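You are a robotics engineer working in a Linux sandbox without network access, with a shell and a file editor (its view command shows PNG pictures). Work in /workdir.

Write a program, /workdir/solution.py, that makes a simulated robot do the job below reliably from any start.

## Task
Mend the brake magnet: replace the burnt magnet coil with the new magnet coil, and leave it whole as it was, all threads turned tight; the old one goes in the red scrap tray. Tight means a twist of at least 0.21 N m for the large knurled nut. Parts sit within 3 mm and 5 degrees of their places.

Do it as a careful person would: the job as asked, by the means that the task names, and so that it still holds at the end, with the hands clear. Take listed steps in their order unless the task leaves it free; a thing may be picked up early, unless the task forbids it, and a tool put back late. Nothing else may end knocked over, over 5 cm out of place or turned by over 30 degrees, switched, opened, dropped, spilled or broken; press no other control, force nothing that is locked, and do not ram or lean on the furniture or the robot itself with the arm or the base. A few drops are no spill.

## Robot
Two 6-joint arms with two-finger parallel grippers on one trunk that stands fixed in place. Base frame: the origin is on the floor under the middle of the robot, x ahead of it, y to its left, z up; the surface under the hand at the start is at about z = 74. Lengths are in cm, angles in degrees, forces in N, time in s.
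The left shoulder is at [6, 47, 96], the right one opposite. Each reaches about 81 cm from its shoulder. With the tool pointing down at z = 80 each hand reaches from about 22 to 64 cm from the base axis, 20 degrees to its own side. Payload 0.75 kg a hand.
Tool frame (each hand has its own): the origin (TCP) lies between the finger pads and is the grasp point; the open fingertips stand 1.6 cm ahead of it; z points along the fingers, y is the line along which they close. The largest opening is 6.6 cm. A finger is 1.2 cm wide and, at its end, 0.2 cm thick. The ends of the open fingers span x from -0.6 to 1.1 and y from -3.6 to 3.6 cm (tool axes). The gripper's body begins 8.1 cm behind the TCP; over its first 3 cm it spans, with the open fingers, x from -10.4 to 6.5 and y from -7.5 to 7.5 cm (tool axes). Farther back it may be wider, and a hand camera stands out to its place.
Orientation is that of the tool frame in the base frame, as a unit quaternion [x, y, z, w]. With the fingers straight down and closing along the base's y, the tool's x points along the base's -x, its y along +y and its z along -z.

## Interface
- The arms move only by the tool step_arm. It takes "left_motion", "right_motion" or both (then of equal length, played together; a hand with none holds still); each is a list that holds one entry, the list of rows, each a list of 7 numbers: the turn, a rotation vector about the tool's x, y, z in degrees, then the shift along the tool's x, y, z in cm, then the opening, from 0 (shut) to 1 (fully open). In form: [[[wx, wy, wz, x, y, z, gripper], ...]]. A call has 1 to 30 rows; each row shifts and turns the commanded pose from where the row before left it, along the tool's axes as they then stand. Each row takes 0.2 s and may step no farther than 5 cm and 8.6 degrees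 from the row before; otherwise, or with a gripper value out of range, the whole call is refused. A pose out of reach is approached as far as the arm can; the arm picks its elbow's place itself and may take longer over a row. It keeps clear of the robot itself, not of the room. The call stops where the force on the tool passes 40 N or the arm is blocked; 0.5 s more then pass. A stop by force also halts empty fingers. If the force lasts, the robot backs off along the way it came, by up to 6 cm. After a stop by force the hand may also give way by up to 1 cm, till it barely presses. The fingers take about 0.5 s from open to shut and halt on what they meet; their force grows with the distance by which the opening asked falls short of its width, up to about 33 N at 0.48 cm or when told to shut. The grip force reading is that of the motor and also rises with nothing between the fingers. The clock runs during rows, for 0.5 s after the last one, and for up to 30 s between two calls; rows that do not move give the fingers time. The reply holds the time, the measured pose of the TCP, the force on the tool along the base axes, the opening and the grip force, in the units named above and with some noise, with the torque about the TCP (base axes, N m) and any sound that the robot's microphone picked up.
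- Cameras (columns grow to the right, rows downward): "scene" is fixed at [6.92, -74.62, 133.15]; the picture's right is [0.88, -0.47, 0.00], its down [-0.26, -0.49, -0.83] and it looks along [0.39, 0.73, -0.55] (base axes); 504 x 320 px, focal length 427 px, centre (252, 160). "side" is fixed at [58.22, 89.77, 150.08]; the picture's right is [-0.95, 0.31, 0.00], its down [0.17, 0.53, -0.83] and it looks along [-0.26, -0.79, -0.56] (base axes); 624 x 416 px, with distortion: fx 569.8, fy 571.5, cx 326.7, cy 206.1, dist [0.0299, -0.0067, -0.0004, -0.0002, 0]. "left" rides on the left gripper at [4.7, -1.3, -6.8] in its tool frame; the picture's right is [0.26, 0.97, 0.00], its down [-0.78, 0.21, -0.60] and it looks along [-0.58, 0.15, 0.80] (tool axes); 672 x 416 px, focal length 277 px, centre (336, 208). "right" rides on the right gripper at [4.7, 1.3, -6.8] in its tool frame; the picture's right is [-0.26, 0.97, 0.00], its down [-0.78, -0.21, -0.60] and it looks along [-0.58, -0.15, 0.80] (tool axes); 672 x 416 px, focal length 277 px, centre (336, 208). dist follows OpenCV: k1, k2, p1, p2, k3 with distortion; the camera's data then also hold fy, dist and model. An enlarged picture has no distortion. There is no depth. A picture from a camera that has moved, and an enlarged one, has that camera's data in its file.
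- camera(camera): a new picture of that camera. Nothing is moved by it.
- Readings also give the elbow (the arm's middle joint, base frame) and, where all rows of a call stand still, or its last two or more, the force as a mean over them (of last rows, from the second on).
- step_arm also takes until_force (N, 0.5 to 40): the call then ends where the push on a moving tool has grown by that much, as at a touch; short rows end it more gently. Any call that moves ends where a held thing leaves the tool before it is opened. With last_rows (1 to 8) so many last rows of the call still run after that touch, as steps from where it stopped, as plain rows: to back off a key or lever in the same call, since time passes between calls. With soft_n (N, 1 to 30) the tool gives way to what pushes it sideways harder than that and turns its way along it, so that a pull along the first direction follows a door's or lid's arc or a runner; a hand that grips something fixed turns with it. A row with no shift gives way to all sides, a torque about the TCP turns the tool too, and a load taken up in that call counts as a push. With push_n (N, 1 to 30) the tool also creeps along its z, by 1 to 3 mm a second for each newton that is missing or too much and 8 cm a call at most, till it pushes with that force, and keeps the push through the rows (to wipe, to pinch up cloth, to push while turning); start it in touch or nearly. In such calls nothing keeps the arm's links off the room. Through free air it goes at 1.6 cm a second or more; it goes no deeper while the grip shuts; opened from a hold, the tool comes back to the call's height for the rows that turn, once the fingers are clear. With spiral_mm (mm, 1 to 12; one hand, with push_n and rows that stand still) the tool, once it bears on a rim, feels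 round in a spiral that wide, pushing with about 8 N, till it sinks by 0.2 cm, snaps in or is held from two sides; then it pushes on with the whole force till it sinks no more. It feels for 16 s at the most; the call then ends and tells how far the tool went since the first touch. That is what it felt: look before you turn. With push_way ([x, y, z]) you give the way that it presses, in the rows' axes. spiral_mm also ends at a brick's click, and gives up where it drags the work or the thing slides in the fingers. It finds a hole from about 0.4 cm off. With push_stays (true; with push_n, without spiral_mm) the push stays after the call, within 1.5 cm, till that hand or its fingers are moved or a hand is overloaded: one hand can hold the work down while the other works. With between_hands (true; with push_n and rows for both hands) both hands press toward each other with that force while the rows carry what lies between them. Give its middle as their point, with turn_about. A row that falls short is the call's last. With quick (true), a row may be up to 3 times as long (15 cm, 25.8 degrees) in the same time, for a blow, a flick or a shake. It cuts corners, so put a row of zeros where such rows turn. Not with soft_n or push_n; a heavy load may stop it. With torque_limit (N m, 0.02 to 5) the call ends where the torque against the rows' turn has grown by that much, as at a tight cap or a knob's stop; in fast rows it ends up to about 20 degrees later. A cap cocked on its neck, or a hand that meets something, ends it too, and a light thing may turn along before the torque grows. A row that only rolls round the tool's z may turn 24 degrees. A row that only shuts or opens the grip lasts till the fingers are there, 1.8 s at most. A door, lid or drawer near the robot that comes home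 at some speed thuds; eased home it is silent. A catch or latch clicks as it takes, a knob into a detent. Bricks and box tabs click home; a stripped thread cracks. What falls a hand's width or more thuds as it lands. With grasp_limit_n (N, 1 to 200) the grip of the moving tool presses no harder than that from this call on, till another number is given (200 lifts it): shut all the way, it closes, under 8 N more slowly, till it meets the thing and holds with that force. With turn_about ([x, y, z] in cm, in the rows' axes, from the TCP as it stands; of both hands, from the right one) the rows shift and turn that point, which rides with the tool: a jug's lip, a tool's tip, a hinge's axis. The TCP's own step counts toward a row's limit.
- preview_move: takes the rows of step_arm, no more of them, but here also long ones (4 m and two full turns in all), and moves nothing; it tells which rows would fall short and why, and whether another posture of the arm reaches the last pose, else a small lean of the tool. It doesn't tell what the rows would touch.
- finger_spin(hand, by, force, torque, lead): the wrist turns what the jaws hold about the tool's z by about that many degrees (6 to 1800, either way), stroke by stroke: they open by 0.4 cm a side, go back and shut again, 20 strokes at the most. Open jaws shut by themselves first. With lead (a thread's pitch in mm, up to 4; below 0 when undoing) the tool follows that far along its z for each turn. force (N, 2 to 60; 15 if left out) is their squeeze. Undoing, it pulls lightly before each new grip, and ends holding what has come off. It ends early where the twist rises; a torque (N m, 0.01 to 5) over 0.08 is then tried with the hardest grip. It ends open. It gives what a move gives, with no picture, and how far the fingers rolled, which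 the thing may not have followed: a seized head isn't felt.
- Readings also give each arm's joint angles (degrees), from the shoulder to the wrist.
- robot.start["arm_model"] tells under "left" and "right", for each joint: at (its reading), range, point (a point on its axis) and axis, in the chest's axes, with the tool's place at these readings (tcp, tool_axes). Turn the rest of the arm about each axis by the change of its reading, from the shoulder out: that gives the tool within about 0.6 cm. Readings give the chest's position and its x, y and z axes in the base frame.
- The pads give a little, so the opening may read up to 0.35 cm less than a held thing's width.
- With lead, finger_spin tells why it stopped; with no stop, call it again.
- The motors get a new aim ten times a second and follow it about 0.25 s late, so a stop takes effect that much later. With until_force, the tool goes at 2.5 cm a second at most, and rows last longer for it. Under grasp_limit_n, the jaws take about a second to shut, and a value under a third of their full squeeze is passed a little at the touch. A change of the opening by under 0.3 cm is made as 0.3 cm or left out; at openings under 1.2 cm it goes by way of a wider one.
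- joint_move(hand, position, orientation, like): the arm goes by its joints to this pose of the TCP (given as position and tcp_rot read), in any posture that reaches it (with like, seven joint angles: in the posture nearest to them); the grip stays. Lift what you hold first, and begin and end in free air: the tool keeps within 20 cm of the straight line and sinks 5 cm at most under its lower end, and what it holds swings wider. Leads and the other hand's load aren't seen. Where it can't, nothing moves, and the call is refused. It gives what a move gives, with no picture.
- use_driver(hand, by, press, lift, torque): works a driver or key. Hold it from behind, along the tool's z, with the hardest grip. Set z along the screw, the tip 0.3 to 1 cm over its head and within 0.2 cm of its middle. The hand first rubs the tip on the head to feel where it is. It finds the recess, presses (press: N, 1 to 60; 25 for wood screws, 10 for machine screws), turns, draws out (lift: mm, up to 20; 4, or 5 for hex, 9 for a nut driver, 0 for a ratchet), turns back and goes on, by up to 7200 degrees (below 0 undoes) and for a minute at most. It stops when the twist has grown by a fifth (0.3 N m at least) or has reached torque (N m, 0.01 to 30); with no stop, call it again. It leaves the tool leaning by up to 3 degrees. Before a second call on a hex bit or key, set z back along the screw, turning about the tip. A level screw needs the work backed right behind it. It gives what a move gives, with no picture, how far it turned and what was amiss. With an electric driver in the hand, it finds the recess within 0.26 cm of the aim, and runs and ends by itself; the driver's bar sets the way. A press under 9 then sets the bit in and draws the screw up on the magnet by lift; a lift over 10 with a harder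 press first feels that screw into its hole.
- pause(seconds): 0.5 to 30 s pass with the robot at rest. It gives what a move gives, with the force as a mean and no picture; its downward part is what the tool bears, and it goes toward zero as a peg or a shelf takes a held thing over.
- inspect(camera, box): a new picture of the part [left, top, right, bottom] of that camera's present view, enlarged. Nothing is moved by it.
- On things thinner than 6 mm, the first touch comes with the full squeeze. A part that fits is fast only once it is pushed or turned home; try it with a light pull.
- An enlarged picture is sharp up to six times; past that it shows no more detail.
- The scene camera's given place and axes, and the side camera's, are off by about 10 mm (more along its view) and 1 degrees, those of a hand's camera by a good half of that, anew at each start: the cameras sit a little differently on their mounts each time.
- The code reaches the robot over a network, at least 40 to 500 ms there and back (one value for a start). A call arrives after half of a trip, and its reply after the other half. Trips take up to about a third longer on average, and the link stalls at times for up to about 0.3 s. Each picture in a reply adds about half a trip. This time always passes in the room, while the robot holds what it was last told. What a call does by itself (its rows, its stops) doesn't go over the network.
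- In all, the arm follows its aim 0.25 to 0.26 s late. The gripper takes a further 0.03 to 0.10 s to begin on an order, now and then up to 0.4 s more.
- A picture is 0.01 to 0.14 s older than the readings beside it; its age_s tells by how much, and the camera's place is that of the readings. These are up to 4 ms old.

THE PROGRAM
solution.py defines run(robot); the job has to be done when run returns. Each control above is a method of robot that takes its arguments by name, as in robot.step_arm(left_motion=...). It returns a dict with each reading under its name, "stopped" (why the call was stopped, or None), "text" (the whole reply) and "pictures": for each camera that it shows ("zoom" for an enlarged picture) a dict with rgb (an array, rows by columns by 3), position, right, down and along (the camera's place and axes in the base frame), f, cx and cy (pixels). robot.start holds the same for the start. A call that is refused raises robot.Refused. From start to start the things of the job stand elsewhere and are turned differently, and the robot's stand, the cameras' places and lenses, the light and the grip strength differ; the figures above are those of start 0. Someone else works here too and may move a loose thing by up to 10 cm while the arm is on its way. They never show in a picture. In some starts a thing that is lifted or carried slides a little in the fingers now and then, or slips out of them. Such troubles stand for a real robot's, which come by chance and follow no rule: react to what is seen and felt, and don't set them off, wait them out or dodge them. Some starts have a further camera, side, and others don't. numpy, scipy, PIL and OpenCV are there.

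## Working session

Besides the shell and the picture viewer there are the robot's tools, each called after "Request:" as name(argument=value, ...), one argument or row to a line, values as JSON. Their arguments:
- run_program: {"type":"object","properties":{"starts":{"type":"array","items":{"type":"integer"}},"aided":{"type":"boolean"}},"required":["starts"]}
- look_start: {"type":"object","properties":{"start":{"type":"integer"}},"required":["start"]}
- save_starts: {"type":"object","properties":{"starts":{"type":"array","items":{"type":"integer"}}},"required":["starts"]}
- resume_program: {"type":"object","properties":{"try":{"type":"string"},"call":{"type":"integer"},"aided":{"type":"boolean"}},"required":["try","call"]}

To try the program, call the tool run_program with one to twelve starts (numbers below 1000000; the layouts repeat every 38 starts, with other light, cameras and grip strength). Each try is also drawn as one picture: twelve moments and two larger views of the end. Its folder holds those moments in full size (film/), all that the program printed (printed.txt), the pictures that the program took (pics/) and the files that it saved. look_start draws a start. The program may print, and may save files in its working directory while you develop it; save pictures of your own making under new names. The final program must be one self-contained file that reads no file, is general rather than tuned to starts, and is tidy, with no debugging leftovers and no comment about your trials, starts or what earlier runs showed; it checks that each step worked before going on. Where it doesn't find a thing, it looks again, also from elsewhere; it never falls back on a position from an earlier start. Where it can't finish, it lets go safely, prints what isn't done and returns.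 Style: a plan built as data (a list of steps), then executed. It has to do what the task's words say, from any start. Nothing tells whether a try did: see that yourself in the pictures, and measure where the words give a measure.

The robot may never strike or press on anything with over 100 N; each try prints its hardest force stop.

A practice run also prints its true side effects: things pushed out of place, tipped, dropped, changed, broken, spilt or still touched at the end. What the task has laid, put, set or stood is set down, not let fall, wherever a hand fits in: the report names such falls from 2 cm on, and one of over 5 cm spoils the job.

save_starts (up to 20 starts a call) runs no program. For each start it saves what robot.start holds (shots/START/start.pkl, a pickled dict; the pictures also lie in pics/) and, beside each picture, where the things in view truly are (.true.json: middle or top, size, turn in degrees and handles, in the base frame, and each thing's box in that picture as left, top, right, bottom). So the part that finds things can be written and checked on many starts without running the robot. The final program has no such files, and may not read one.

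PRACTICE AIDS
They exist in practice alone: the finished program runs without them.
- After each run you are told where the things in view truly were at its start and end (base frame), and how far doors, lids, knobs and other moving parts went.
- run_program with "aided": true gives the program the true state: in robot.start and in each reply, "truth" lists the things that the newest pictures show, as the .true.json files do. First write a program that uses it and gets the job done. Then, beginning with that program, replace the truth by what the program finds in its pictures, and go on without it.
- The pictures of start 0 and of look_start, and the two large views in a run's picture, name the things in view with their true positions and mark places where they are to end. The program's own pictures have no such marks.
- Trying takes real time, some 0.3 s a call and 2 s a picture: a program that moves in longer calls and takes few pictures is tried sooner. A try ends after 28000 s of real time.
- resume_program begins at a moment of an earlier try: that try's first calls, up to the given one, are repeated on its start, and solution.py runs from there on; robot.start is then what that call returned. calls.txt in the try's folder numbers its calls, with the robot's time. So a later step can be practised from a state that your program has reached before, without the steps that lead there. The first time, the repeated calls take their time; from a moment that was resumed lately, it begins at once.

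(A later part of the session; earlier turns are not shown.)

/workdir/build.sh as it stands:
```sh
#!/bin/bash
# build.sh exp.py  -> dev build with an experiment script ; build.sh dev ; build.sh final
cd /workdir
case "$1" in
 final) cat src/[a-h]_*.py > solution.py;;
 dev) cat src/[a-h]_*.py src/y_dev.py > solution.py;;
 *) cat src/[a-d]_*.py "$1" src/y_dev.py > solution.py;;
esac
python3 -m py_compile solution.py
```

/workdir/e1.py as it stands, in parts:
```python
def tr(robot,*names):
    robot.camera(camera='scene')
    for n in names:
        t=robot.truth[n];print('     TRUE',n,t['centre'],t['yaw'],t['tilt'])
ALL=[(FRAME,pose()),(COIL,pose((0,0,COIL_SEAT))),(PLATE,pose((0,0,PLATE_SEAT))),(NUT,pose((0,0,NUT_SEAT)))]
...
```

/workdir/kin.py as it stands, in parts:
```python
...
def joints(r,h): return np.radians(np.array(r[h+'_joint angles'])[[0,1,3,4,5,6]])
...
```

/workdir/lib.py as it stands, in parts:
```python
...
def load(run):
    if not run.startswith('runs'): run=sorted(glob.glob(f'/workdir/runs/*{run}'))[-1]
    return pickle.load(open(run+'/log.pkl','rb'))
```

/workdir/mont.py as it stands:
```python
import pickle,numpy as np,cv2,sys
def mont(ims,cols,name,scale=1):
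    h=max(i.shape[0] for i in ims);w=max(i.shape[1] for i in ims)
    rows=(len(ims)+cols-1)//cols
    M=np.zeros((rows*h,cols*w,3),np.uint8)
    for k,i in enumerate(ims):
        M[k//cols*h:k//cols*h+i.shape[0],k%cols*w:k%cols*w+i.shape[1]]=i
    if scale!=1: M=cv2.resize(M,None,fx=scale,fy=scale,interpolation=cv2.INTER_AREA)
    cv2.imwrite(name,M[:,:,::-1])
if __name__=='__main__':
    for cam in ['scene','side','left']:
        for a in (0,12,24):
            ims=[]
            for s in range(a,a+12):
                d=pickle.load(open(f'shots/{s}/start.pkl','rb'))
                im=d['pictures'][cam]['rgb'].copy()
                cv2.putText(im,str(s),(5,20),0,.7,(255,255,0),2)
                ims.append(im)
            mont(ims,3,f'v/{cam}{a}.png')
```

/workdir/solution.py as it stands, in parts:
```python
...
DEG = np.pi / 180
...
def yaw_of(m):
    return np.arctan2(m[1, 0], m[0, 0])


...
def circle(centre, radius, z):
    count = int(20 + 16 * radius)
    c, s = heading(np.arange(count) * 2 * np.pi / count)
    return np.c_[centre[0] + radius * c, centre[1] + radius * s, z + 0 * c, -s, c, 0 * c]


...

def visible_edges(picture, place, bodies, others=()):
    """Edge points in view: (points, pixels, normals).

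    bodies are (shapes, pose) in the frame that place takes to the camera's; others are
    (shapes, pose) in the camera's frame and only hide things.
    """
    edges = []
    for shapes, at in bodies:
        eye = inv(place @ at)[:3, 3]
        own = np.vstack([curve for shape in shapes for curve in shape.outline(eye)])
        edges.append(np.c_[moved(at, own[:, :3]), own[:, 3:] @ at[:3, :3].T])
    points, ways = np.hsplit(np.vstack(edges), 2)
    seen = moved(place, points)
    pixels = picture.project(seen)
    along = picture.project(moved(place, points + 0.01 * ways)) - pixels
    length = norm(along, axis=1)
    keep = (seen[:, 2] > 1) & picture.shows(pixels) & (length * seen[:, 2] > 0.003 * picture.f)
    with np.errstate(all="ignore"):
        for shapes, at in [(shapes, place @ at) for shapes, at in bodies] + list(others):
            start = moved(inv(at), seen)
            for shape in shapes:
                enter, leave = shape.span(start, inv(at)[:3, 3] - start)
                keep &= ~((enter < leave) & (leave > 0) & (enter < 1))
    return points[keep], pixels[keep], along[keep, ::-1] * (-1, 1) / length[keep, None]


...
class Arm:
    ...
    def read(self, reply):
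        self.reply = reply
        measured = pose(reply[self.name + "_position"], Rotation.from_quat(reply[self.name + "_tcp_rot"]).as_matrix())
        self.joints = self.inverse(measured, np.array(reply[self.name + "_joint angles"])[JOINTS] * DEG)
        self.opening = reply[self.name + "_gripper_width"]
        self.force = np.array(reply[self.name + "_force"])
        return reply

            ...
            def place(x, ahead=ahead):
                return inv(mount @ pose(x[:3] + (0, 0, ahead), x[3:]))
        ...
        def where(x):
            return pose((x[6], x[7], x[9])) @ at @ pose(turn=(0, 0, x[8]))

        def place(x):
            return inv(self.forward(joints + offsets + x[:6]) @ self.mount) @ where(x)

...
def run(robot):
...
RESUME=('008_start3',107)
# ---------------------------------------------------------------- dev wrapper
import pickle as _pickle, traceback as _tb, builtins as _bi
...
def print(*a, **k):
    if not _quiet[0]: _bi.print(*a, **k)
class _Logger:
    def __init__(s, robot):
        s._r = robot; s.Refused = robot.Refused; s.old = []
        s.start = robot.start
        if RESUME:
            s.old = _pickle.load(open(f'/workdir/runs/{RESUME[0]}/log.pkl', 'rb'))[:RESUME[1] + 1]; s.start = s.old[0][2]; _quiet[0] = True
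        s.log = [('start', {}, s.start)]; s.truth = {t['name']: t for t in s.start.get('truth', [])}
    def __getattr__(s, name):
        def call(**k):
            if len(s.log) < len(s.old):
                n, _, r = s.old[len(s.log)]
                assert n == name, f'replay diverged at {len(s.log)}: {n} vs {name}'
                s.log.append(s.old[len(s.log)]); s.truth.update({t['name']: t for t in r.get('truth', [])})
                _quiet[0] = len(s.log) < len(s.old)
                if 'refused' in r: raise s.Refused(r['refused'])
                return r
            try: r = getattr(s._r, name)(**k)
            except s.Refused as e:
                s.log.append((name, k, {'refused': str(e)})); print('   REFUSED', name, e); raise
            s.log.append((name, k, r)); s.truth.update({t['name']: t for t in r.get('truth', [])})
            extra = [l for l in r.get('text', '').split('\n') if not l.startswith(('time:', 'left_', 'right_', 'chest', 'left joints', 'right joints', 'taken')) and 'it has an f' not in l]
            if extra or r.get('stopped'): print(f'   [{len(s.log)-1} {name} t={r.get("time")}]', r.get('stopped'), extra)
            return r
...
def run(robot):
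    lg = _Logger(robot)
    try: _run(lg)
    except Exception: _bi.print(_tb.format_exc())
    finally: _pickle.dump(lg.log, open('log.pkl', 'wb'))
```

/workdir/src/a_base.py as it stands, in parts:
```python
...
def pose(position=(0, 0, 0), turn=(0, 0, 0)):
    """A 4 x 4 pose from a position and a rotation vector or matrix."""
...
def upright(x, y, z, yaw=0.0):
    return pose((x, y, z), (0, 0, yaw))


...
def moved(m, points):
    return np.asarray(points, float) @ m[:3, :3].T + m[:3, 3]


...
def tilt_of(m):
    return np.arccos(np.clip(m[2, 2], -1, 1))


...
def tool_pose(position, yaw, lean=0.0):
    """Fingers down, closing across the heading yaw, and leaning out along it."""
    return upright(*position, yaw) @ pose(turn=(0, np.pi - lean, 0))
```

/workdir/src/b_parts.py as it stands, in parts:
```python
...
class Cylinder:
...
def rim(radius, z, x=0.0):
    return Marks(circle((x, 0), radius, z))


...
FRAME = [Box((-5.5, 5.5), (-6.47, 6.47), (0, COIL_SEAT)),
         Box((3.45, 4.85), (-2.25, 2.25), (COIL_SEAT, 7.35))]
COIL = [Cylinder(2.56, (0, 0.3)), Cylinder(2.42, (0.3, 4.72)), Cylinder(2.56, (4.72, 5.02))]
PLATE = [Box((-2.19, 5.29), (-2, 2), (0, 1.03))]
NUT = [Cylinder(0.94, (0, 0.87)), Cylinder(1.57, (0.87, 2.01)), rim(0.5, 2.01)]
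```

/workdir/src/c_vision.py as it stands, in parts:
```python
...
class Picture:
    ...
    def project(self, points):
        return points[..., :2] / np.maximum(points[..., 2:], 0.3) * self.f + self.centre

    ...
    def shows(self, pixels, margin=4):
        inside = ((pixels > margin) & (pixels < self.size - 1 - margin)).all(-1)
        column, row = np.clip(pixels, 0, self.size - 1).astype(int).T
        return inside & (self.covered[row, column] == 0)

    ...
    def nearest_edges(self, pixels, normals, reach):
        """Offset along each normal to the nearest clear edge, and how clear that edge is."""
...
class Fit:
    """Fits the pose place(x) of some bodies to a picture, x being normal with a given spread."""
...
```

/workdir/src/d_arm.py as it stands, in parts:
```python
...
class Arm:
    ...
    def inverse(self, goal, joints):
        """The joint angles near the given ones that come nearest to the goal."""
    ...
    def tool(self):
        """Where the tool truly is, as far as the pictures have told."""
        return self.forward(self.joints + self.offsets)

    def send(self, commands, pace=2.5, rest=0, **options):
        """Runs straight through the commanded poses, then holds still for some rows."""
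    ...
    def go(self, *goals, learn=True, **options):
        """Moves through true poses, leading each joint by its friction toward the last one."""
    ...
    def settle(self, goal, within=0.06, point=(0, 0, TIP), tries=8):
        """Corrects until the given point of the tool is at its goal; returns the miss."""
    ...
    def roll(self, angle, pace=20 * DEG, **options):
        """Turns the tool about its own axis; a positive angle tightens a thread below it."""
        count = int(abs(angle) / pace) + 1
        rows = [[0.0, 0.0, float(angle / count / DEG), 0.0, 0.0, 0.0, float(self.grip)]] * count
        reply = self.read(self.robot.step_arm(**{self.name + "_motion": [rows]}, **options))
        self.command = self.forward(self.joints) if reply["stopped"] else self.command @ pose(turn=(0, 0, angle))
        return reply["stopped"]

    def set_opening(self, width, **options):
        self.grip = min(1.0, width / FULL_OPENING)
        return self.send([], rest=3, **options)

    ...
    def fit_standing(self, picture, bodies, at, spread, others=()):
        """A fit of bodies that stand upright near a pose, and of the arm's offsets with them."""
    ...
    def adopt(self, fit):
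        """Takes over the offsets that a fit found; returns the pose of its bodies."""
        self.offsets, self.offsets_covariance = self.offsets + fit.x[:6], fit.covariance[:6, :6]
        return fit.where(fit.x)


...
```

View /workdir/v/a.png

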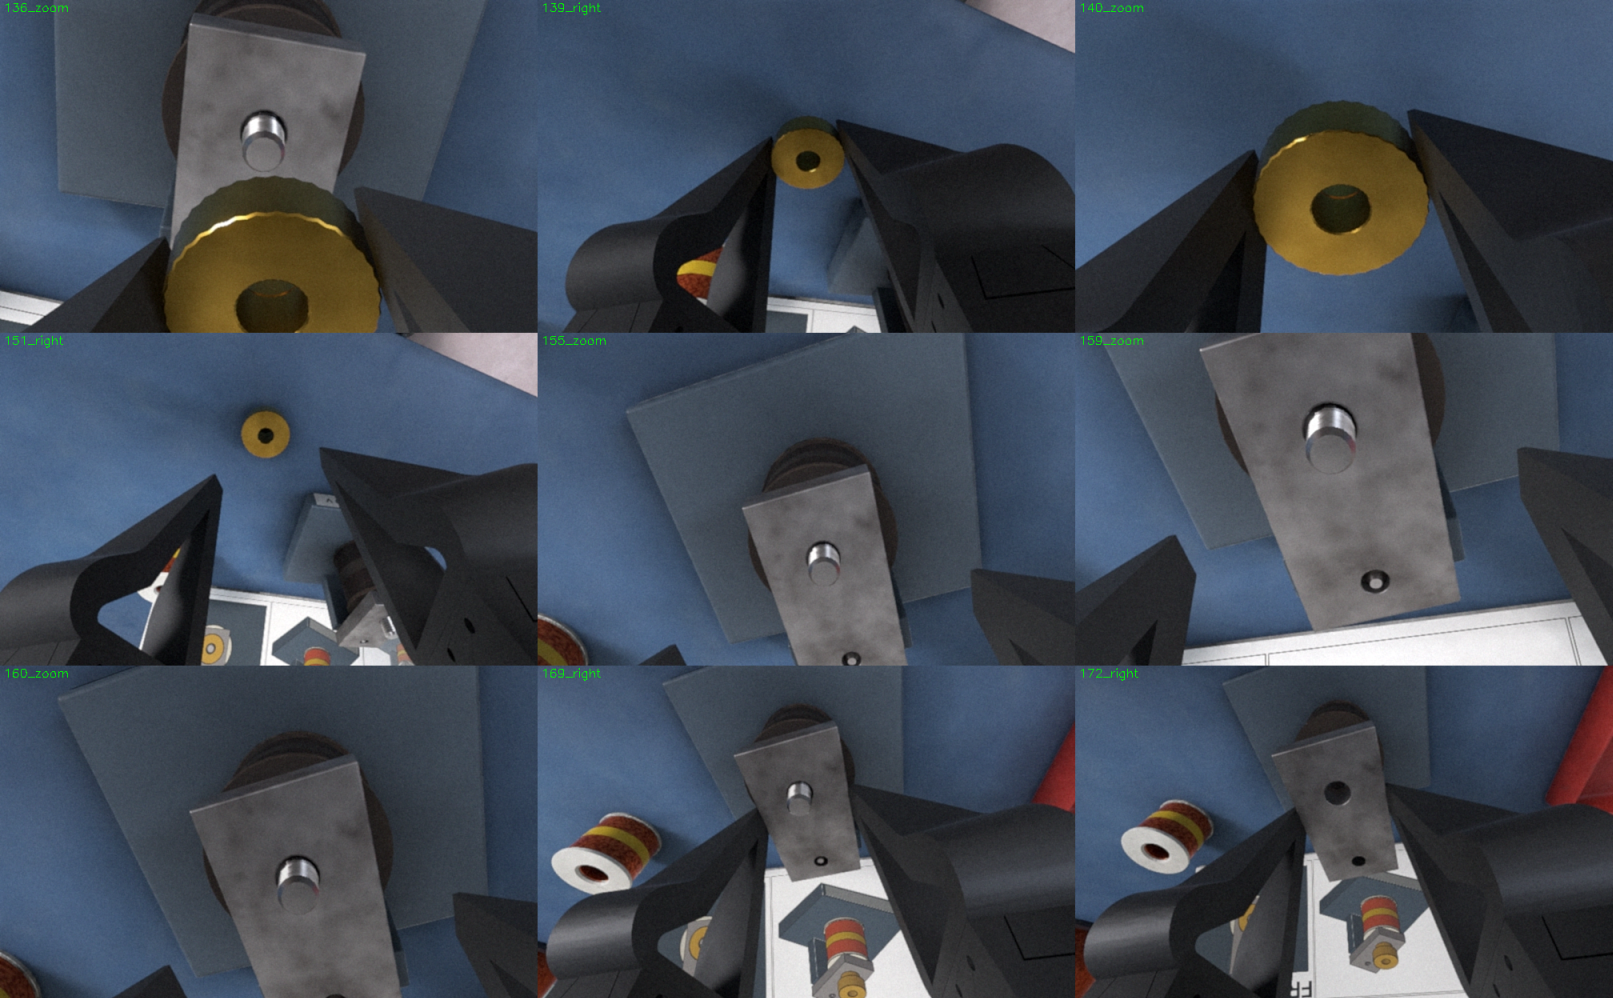

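View /workdir/v/b.png

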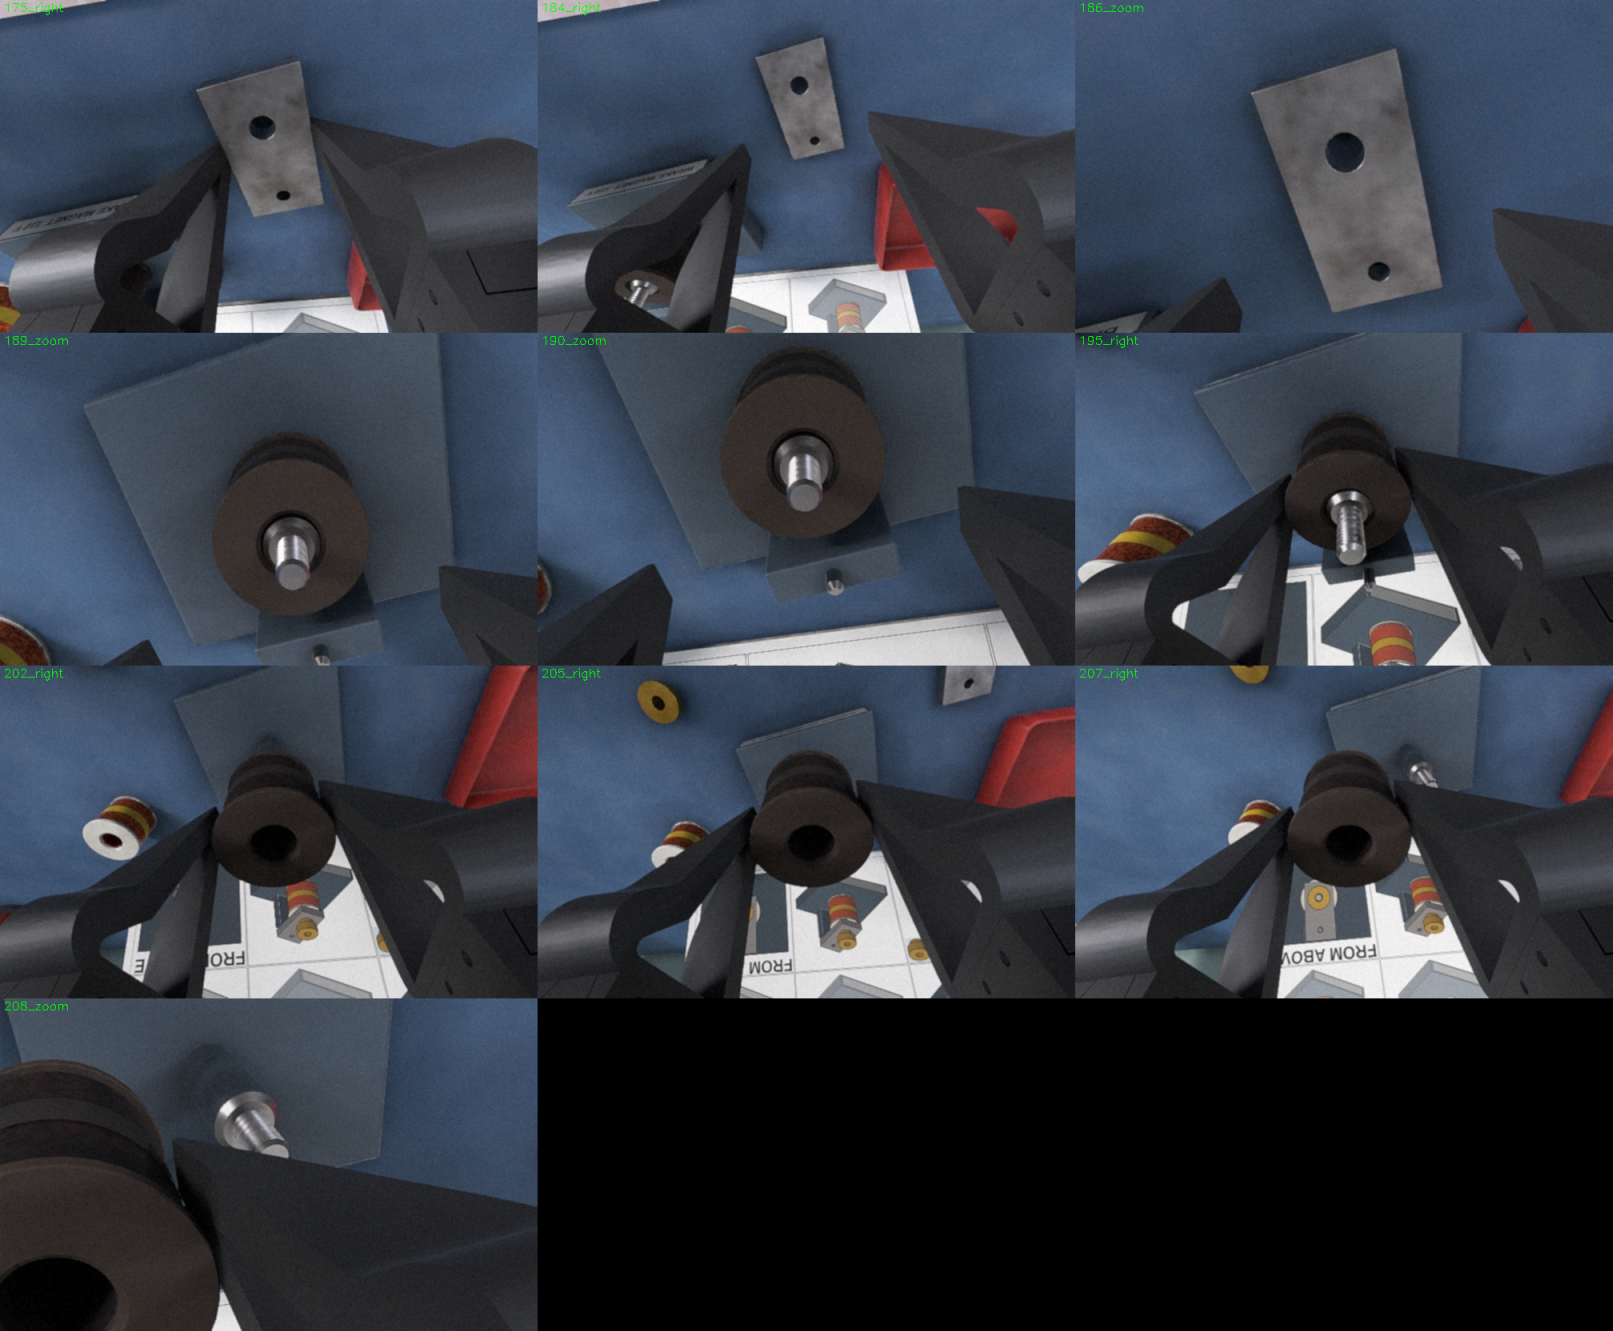

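```bash
cd /workdir && cat > rp.py <<'EOF'
"""offline replay: ns=replay(run[,src]) runs the run's solution (or src) against its log; ns['LOOKS'] = (index, arm copy, picture); ns['FITS'] = (index, fit)"""
import pickle,glob,copy,sys,numpy as np,cv2
from mont import mont
class End(BaseException): pass
def folder(run): return run if run.startswith('runs') else sorted(glob.glob(f'/workdir/runs/*{run}'))[-1]
def replay(run,src=None,quiet=True,upto=10**9):
    d=folder(run);log=pickle.load(open(d+'/log.pkl','rb'))[:upto+1]
    code=src or open(d+'/solution.py').read()
    code=code.split('# ---------------------------------------------------------------- dev wrapper')[0]
    ns={'__name__':'sol'}
    if quiet: ns['print']=lambda *a,**k:None
    exec(compile(code,'sol','exec'),ns)
    class R:
        class Refused(Exception): pass
        def __init__(s): s.start=log[0][2];s.i=0;s.truth={t['name']:t for t in s.start.get('truth',[])}
        def __getattr__(s,name):
            def call(**k):
                s.i+=1
                if s.i>=len(log): raise End()
                n,_,r=log[s.i]
                if n!=name: print('diverged at',s.i,n,name);raise End()
                s.truth.update({t['name']:t for t in r.get('truth',[])})
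                if 'refused' in r: raise s.Refused(r['refused'])
                return r
            return call
    r=R();ns['LOOKS']=[];ns['FITS']=[];ns['LOG']=log;ns['ROBOT']=r
    look=ns['Arm'].look
    def look2(a,*x,**k):
        p=look(a,*x,**k);ns['LOOKS'].append((r.i,copy.copy(a),p));return p
    ns['Arm'].look=look2
    solve=ns['Fit'].solve
    def solve2(f,*x,**k):
        o=solve(f,*x,**k);f.picture.edge_maps={};ns['FITS'].append((r.i,f));return o
    ns['Fit'].solve=solve2
    try: ns['run'](r)
    except End: pass
    return ns
def draw(ns,p,place,bodies,others=(),scale=1,text='',im=None,col=(0,255,0)):
    if im is None: im=cv2.resize(p.rgb,None,fx=scale,fy=scale,interpolation=cv2.INTER_CUBIC)
    _,px,_=ns['visible_edges'](p,place,bodies,others)
    for u in px: cv2.circle(im,tuple(np.round(((u+.5)*scale-.5)*8).astype(int).tolist()),6,col,-1,cv2.LINE_AA,3)
    cv2.putText(im,text,(4,20),0,.7,(255,255,0),2);return im
def drawfit(ns,i,f,scale=1): return draw(ns,f.picture,f.place(f.x),f.bodies,f.others,scale,f'{i} m{f.match:.2f} n{f.points}')
if __name__=='__main__':
    a=sys.argv;lo,hi=(int(a[2]),int(a[3])) if len(a)>3 else (1,10**9)
    ns=replay(a[1],upto=hi+1)
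    best={}
    for i,f in ns['FITS']:
        if lo<=i<=hi: best.setdefault(i,[]).append(f)
    ims=[]
    for i,fs in best.items():
        im=None;groups={}
        for f in fs:
            k=(id(f.picture),tuple(id(b[0]) for b in f.bodies))
            if k not in groups or f.match>groups[k].match: groups[k]=f
        pics={}
        for f,col in zip(groups.values(),[(0,255,0),(255,0,255),(0,255,255),(255,128,0)]*5): pics[id(f.picture)]=draw(ns,f.picture,f.place(f.x),f.bodies,f.others,1,'',pics.get(id(f.picture)),col)
        for k,im in pics.items():
            cv2.putText(im,f'{i} '+' '.join(f'{f.match:.2f}/{f.points}' for f in groups.values() if id(f.picture)==k),(4,20),0,.7,(255,255,0),2);ims.append(im)
    print(list(best));n=len(ims);cols=2 if n<=4 else 3 if n<=12 else 4
    mont(ims[:24],cols,'v/a.png',1 if n<=4 else .8 if n<=9 else .6)
EOF
cat > t10.py <<'EOF'
from rp import *
ns=replay('009_start3');globals().update({k:v for k,v in ns.items() if not k.startswith('__')})
print([(i,p.f) for i,a,p in LOOKS])
L={i:(a,p) for i,a,p in LOOKS}
pickle.dump({i:(a.tool,a.mount,a.opening,LOG[i][2]['pictures']) for i,a,p in LOOKS},open('d9.pkl','wb'))
for i,f in FITS[5:]: print(i,f.match,f.where(f.x)[:3,3],yaw_of(f.where(f.x))/DEG)
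EOF
python3 t10.py; python3 -c "
import cv2
a=cv2.imread('runs/009_start3/pics/190_zoom.png');b=cv2.imread('runs/009_start3/pics/195_right.png');c=cv2.imread('runs/009_start3/pics/159_zoom.png')
from mont import mont
mont([cv2.resize(x[:,:,::-1],(600,720),interpolation=cv2.INTER_CUBIC) for x in (a[100:340,240:440],b[180:330,285:410],c[70:358,220:460])],3,'v/a.png')"
```

```text
(no output)
```

View /workdir/v/a.png

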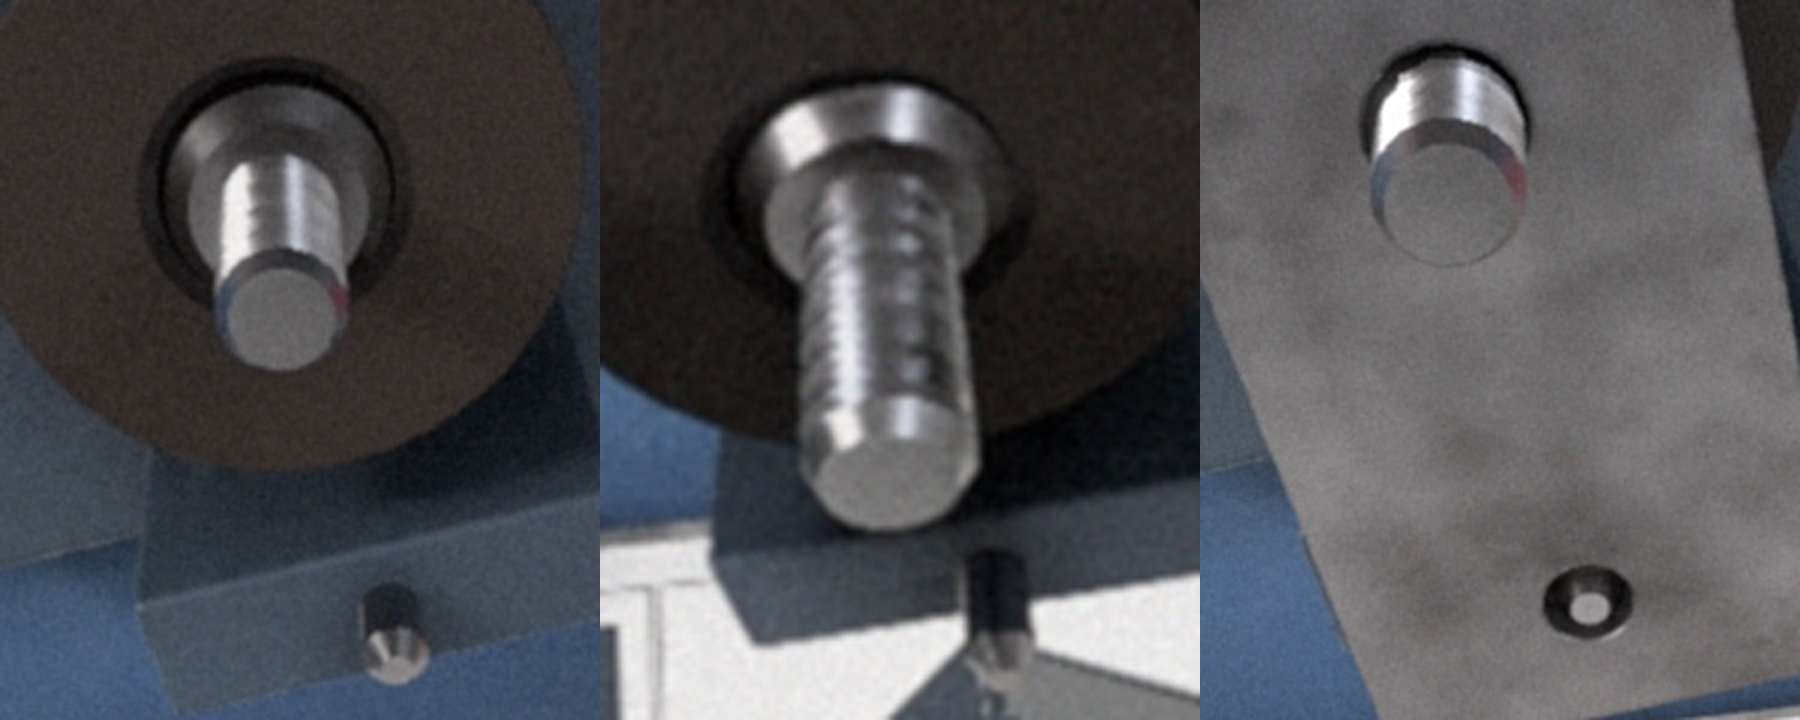

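```bash
cd /workdir && cat > t10.py <<'EOF'
from rp import *
ns=replay('009_start3');globals().update({k:v for k,v in ns.items() if not k.startswith('__') and k!='print'})
np.set_printoptions(precision=3,suppress=True,linewidth=200)
L={i:(a,p) for i,a,p in LOOKS};print(list(L))
from scipy.optimize import least_squares
W=FITS[-2][1].where(FITS[-2][1].x)
def measure(p,place,name,curve,x0):
    x=np.array(x0,float)
    for reach in (5,3,2):
        def pts(x): return curve(x)
        c=pts(x);pix=p.project(moved(place,c[:,:3]));al=p.project(moved(place,c[:,:3]+.01*c[:,3:]))-pix;n=al[:,::-1]*(-1,1)/norm(al,axis=1,keepdims=True)
        off,cl=p.nearest_edges(pix,n,reach);cl*=p.shows(pix);tgt=pix+off[:,None]*n
        x=least_squares(lambda x:cl*((p.project(moved(place,pts(x)[:,:3]))-tgt)*n).sum(1),x,loss='cauchy',f_scale=.6).x
    print(name,x,round(cl.mean(),2))
def circ(z):
    t=np.arange(60)*np.pi/30;c,s=np.cos(t),np.sin(t)
    return lambda x:np.c_[x[0]+x[2]*c,x[1]+x[2]*s,z+0*c,-s,c,0*c]
idx=list(L)
ims=[]
# plate on the bench, zoomed
a,p=L[idx[14]];at=upright(27.3,4.1,74,7*DEG)@pose((-1.55,0,0))
f=a.fit_standing(p,[(PLATE,pose())],at,(.3,2*DEG)).solve();pl=f.place(f.x);print(f.match)
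measure(p,pl,'stud hole',circ(1.03),(0,0,.57));measure(p,pl,'dowel hole',circ(1.03),(4.15,0,.33))
ims.append(draw(ns,p,pl,[(PLATE+[rim(.58,1.03),rim(.34,1.03,4.15)],pose())]))
FR=FRAME+[Cylinder(.9,(2.2,7.05)),rim(.68,7.38),Cylinder(.5,(7.38,9.38)),rim(.4,9.5),Cylinder(.25,(7.35,8.1),4.15),rim(.12,8.35,4.15)]
CO=COIL+[rim(1.06,5.02)]
for k in (15,16,17):
    a,p=L[idx[k]];B=[(FR,pose()),(CO,pose((0,0,2.2)))]
    f=a.fit_standing(p,B,W,(.1,.5*DEG)).solve();pl=f.place(f.x);print(f.match,f.where(f.x)[:3,3])
    measure(p,pl,'flange',circ(7.22),(0,0,2.56));measure(p,pl,'bore',circ(7.22),(0,0,1.06));measure(p,pl,'core',circ(7.05),(0,0,.9));measure(p,pl,'core top',circ(7.38),(0,0,.68));measure(p,pl,'stud top',circ(9.5),(0,0,.4));measure(p,pl,'dowel top',circ(8.35),(4.15,0,.12))
    ims.append(draw(ns,p,pl,B))
mont(ims,2,'v/a.png',1.3)
EOF
python3 t10.py
```

```text
[4, 6, 11, 106, 111, 113, 114, 124, 128, 132, 133, 141, 144, 147, 156, 158, 161, 162, 167, 173, 176, 178, 179]
0.8978102
stud hole [-0.004  0.001  0.524] 1.0
dowel hole [ 4.074 -0.009  0.311] 1.0
0.0 [36.879 -9.462 73.977]
flange [0.   0.   2.56] 0.0
bore [0.   0.   1.06] 0.0
core [0.  0.  0.9] 0.0
core top [0.   0.   0.68] 0.0
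stud top [0.  0.  0.4] 0.0
dowel top [4.15 0.   0.12] 0.0
0.4988517 [36.821 -9.458 73.976]
flange [-0.021 -0.018  2.602] 0.98
bore [-0.027 -0.016  1.017] 0.79
core [0.03  0.004 0.908] 0.64
core top [-0.049 -0.023  0.639] 0.55
stud top [ 0.039 -0.014  0.479] 0.9
dowel top [4.15 0.   0.12] 0.0
0.4887942 [36.783 -9.509 73.989]
flange [ 0.012 -0.003  2.595] 0.98
bore [ 0.005 -0.001  1.01 ] 0.79
core [ 0.103 -0.011  0.944] 0.7
core top [ 0.011 -0.017  0.652] 0.5
stud top [0.033 0.008 0.439] 0.54
dowel top [ 4.223 -0.024  0.162] 0.88
```

View /workdir/v/a.png

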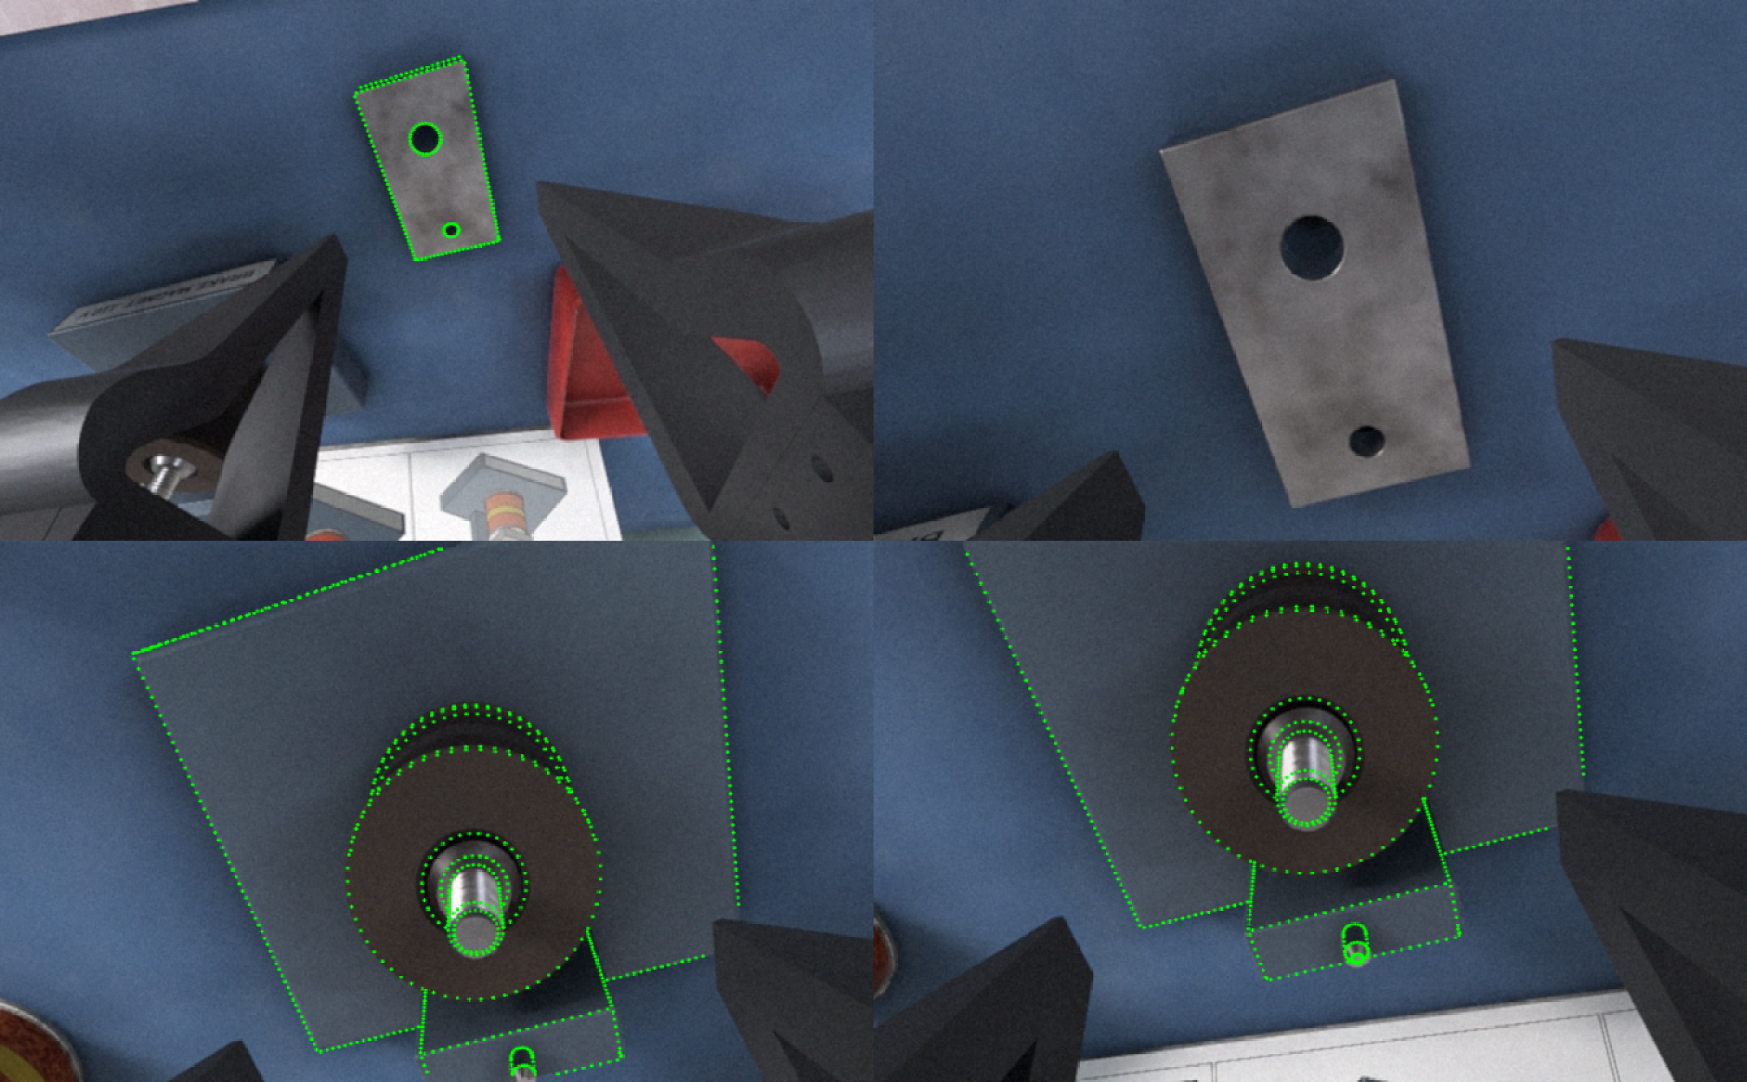

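```bash
cd /workdir
cat e1.py > e3.py; cat >> e3.py <<'EOF'
    top=W[:2,3];yaw0=yaw_of(a.tool)+np.pi
    hold=inv(tool_pose((0,0,2.1),0))
    PL=PLATE+[rim(.54,1.03),rim(.32,1.03,4.1)]
    FR=FRAME+[Cylinder(.5,(7.38,9.38)),rim(.4,9.5)]
    B=[(FR,pose()),ALL[1],(PL,ALL[2][1])]
    def look(hold,W):
        p=a.look(np.vstack([moved(W,[(-2.5,-2.5,8),(5,2.5,8),(-2.5,2.5,8),(5,-2.5,8)]),moved(a.tool,[(-2,-2,0),(2,2,0),(2,-2,0),(-2,2,0)])]))
        f=Fit(p,lambda x:inv(a.mount)@pose(x[:3],x[3:])@hold,np.diag(np.r_[.25,.05,.25,1*DEG,4*DEG,.5*DEG]**2),[(NUT,pose())]).solve()
        h=pose(f.x[:3],f.x[3:])@hold;print('hold',f.match,f.points,h[:3,3],f.x[3:]/DEG,np.sqrt(np.diag(f.covariance))*[1,1,1,57,57,57])
        f=a.fit_standing(p,B,W,(.1,.5*DEG),[(NUT,inv(a.mount)@h)]).solve();W=a.adopt(f);print('frame',f.match,f.points,W[:3,3],'nut rel',(inv(W)@a.tool@h)[:3,3],tilt_of(a.tool@h)/DEG)
        return h,W
    a.go(tool_pose((*top,89),yaw0),rest=2)
    hold,W=look(hold,W)
    def goal(z): return upright(*W[:2,3],z,yaw_of(a.tool@hold))@inv(hold)
    print(a.settle(goal(84.0),.05,hold[:3,3]));a.send([],rest=2)
    hold,W=look(hold,W)
    print(a.settle(goal(84.0),.05,hold[:3,3]));tr(robot,'large knurled nut','brake magnet frame')
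    def show(t): print(t,'nut rel',(inv(W)@a.tool@hold)[:3,3],'j6',round(a.joints[5]/DEG,1),a.force,a.reply[a.name+'_ft_torque'],a.opening)
    for z in (83.6,83.3,83.1):
        a.go(goal(z),learn=False,rest=2);show(z)
    for k in range(12):
        st=a.roll(240*DEG,torque_limit=.15);a.send([],rest=2);show(f'stroke {k} {st}');tr(robot,'large knurled nut')
        if st: break
        z=a.tool[2,3]
        a.set_opening(4.4);a.roll(-120*DEG-a.joints[5]);a.settle(tool_pose((*W[:2,3],85.5-.1*k-.1),yaw_of(a.tool)+np.pi),.1,tries=3);a.set_opening(0)
    for k in range(8):
        a.roll(2*DEG);a.send([],rest=2);show(f'step {k} cmd {a.inverse(a.command,a.joints)[5]/DEG:.1f}')
        if abs(a.reply[a.name+'_ft_torque'][2])>.45: break
    tr(robot,'large knurled nut','brake magnet frame')
    for k in range(14):
        a.roll(-2*DEG);a.send([],rest=2);show(f'back {k} cmd {a.inverse(a.command,a.joints)[5]/DEG:.1f}')
    tr(robot,'large knurled nut','brake magnet frame')
RESUME=('008_start3',107)
EOF
./build.sh e3.py
```

```text
(no output)
```

Request:
resume_program(
  try="008_start3",
  call=107,
  aided=true,
)

```text
start 3: the program ran to its end; ended at 320 s after 127 calls; force stops 0; side effects: bm nut is still touched; picture: runs/010_start3/film.png
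truly, at the start (base frame, cm): brake magnet frame middle [37.0, -9.5, 78.7], turned -83.0 degrees; new magnet coil middle [43.4, -26.6, 76.5], turned -94.0 degrees; yoke plate middle [38.5, -9.3, 81.8], turned -83.0 degrees; large knurled nut middle [37.0, -9.5, 83.4], turned -83.0 degrees; burnt magnet coil middle [37.0, -9.5, 78.7], turned -83.0 degrees; scrap top [39.5, 17.0, 74.4], turned -90.0 degrees; red scrap tray middle [39.5, 17.0, 75.5], turned -90.0 degrees; leaflet middle [58.8, -7.5, 87.3], turned -89.0 degrees
truly, at the end (base frame, cm): brake magnet frame middle [36.9, -9.5, 78.7], turned -82.0 degrees; new magnet coil middle [43.4, -26.6, 76.5], turned -94.0 degrees; yoke plate middle [38.4, -9.3, 81.8], turned -82.0 degrees; large knurled nut middle [36.9, -9.5, 83.4], turned 160.0 degrees; burnt magnet coil middle [36.9, -9.5, 78.7], turned -82.0 degrees; scrap top [39.5, 17.0, 74.4], turned -90.0 degrees; leaflet middle [58.8, -7.5, 87.3], turned -89.0 degrees; red scrap tray middle [39.5, 17.0, 75.5], turned -90.0 degrees
easured one nut rel [ 0.15 -0.07  8.41] j6 -96.4 [-2.  -1.5 -0.7] [0.18, -0.16, -0.05] 3.02
     TRUE large knurled nut [36.9, -9.5, 83.4] 144.0 0
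step 0 cmd -94.3 nut rel [ 0.17 -0.11  8.41] j6 -95.1 [ 3.1  3.6  2.4] [-0.28, 0.21, -0.01] 3.0
step 1 cmd -92.3 nut rel [ 0.18 -0.11  8.41] j6 -93.5 [-2.4 -3.7 -0.3] [0.18, -0.28, 0.11] 3.0
step 2 cmd -90.3 nut rel [ 0.18 -0.12  8.42] j6 -91.5 [ 3.3  4.   3.7] [-0.25, 0.2, 0.07] 3.0
step 3 cmd -88.3 nut rel [ 0.17 -0.11  8.42] j6 -89.7 [ 0.8  0.8  0.1] [0.02, -0.11, 0.14] 3.0
step 4 cmd -86.3 nut rel [ 0.16 -0.12  8.42] j6 -88.1 [ 1.4  1.3 -0.6] [-0.04, -0.01, 0.14] 3.0
step 5 cmd -84.3 nut rel [ 0.17 -0.13  8.42] j6 -85.7 [-2.5 -3.5 -1.2] [0.21, -0.18, 0.13] 2.97
step 6 cmd -82.3 nut rel [ 0.16 -0.13  8.42] j6 -84.0 [-2.2 -3.6 -0.4] [0.19, -0.25, 0.17] 2.97
step 7 cmd -80.3 nut rel [ 0.16 -0.13  8.42] j6 -82.2 [-2.5 -2.6 -0.6] [0.19, -0.22, 0.23] 2.97
     TRUE large knurled nut [36.9, -9.5, 83.4] 134.0 0
     TRUE brake magnet frame [36.9, -9.5, 78.7] -82.0 0
back 0 cmd -82.3 nut rel [ 0.16 -0.13  8.42] j6 -82.2 [-2.2 -2.7 -0.4] [0.24, -0.29, -0.01] 2.97
back 1 cmd -84.3 nut rel [ 0.16 -0.13  8.42] j6 -83.7 [-2.6 -2.6 -1. ] [0.06, -0.21, -0.11] 2.97
back 2 cmd -86.3 nut rel [ 0.18 -0.13  8.42] j6 -86.0 [ 2.1  3.7  3.5] [-0.32, 0.23, -0.12] 2.97
back 3 cmd -88.3 nut rel [ 0.17 -0.12  8.42] j6 -88.0 [-2.3 -3.7 -0.9] [0.18, -0.26, -0.04] 2.97
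back 4 cmd -90.3 nut rel [ 0.17 -0.11  8.42] j6 -90.2 [-2.5 -4.6 -0.7] [0.2, -0.29, -0.04] 2.97
back 5 cmd -92.3 nut rel [ 0.18 -0.11  8.42] j6 -92.4 [ 4.4  5.9  5. ] [-0.29, 0.28, -0.05] 2.97
back 6 cmd -94.3 nut rel [ 0.18 -0.11  8.42] j6 -94.7 [ 1.3  0.5 -0.5] [-0.05, -0.08, -0.03] 2.97
back 7 cmd -96.3 nut rel [ 0.18 -0.1   8.42] j6 -96.6 [-2.2 -3.1 -0.2] [0.04, -0.19, 0.01] 2.97
back 8 cmd -98.3 nut rel [ 0.18 -0.1   8.43] j6 -98.5 [-1.8 -3.  -1.9] [-0.05, -0.1, 0.0] 2.97
back 9 cmd -100.3 nut rel [ 0.18 -0.09  8.43] j6 -100.5 [-1.6 -0.9 -0.2] [0.03, -0.22, -0.04] 2.97
back 10 cmd -102.3 nut rel [ 0.19 -0.09  8.43] j6 -102.6 [-1.9 -2.  -0.2] [0.04, -0.21, -0.01] 2.97
back 11 cmd -104.3 nut rel [ 0.19 -0.08  8.43] j6 -104.3 [-1.5 -2.2 -0.4] [0.01, -0.23, 0.0] 2.97
back 12 cmd -106.3 nut rel [ 0.19 -0.08  8.43] j6 -106.5 [-2.8 -1.9 -2. ] [0.06, -0.23, -0.05] 2.97
back 13 cmd -108.3 nut rel [ 0.19 -0.07  8.43] j6 -108.7 [-2.4 -4.1 -1.3] [0.02, -0.18, -0.06] 2.97
     TRUE large knurled nut [36.9, -9.5, 83.4] 160.0 0
     TRUE brake magnet frame [36.9, -9.5, 78.7] -82.0 0
```

```bash
cd /workdir; head -c 3000 runs/010_start3/printed.txt
```

```text
     TRUE large knurled nut [37.0, -9.4, 86.1] 147.0 0
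hold 0.8186887 74 [ 0.11 -0.    2.06] [ 0.38  1.95 -0.  ] [ 0.02  0.01  0.03  0.66  0.56  0.5 ]
frame 0.63864064 454 [37.01 -9.51 73.93] nut rel [ 0.02 -0.06 13.04] 2.1129773332811492
[ 0.01  0.03  0.05]
hold 0.7829033 75 [ 0.11 -0.02  2.06] [ 0.25 -0.02 -0.  ] [ 0.02  0.01  0.03  0.63  0.54  0.5 ]
frame 0.5782151 370 [37.   -9.5  73.93] nut rel [-0.02  0.04 10.1 ] 0.444253306786853
[-0.02  0.04  0.03]
     TRUE large knurled nut [36.8, -9.5, 85.0] 146.0 2
     TRUE brake magnet frame [36.9, -9.5, 78.7] -82.0 0
83.6 nut rel [ 0.09  0.01  9.69] j6 -121.4 [-4.2 -6.1  0. ] [0.01, 0.05, -0.01] 3.08
83.3 nut rel [ 0.11 -0.04  9.47] j6 -121.4 [ 2.2  0.6  6.3] [-0.07, 0.17, 0.01] 3.02
83.1 nut rel [ 0.13 -0.03  9.46] j6 -121.3 [  2.    1.2  10.9] [-0.13, 0.19, 0.04] 3.02
stroke 0 None nut rel [-0.    0.08  9.24] j6 118.6 [ 0.6 -1.2  7.4] [0.04, -0.25, 0.14] 2.97
     TRUE large knurled nut [36.9, -9.5, 84.2] -101.0 0
stroke 1 None nut rel [ 0.03 -0.04  9.25] j6 121.3 [ 1.9  1.3 -4.4] [0.03, -0.25, 0.09] 3.11
     TRUE large knurled nut [36.9, -9.5, 84.1] 19.0 0
stroke 2 None nut rel [ 0.    0.14  9.16] j6 119.7 [ 3.7  4.9 -6.5] [0.04, 0.02, 0.02] 2.97
     TRUE large knurled nut [36.9, -9.5, 84.0] 148.0 0
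stroke 3 None nut rel [ 0.02  0.07  9.17] j6 119.4 [-3.3 -4.5  2.4] [-0.11, 0.12, 0.1] 3.08
     TRUE large knurled nut [36.9, -9.5, 83.9] -91.0 0
stroke 4 None nut rel [ 0.04 -0.03  8.95] j6 120.3 [-6. -7.  0.] [0.26, -0.41, 0.04] 3.08
     TRUE large knurled nut [36.9, -9.5, 83.8] 30.0 0
stroke 5 None nut rel [ 0.    0.05  8.87] j6 120.5 [ 5.5  5.1 -4.8] [-0.02, 0.25, -0.02] 2.97
     TRUE large knurled nut [36.9, -9.5, 83.7] 150.0 0
stroke 6 None nut rel [ 0.04 -0.04  8.92] j6 119.1 [-0.6 -0.5 -4. ] [0.13, -0.3, 0.04] 3.11
     TRUE large knurled nut [36.9, -9.5, 83.6] -89.0 0
stroke 7 None nut rel [ 0.05 -0.05  8.61] j6 119.9 [-4.1 -5.5  3.3] [0.23, -0.27, 0.05] 3.08
     TRUE large knurled nut [36.9, -9.5, 83.5] 33.0 0
stroke 8 None nut rel [-0.01  0.05  8.6 ] j6 120.1 [ 7.2  7.3 -1.1] [-0.26, 0.16, 0.07] 2.97
     TRUE large knurled nut [36.9, -9.5, 83.4] 151.0 0
   [186 step_arm t=277.8] stopped in row 4 (right hand): the torque grew by the amount asked; the commanded pose is now the measured one ['stopped in row 4 (right hand): the torque grew by the amount asked; the commanded pose is now the measured one']
stroke 9 stopped in row 4 (right hand): the torque grew by the amount asked; the commanded pose is now the measured one nut rel [ 0.15 -0.07  8.41] j6 -96.4 [-2.  -1.5 -0.7] [0.18, -0.16, -0.05] 3.02
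     TRUE large knurled nut [36.9, -9.5, 83.4] 144.0 0
step 0 cmd -94.3 nut rel [ 0.17 -0.11  8.41] j6 -95.1 [ 3.1  3.6  2.4] [-0.28, 0.21, -0.01] 3.0
step 1 cmd -92.3 nut rel [ 0.18 -0.11  8.41] j6 -93.5 [-2.4 -3.7 -0.3] [0.18, -0.28, 0.11] 3.0
step 2 cmd -90.3 nut rel [ 0.18 -0.12  8.42] j6 -91.5 [ 3.3  4.   3.7] [-0.25, 0.2, 0.07] 3.0
step 3 cmd -88.3 nut rel [ 0.17 -0.11  8.42] j6 -89.7
```

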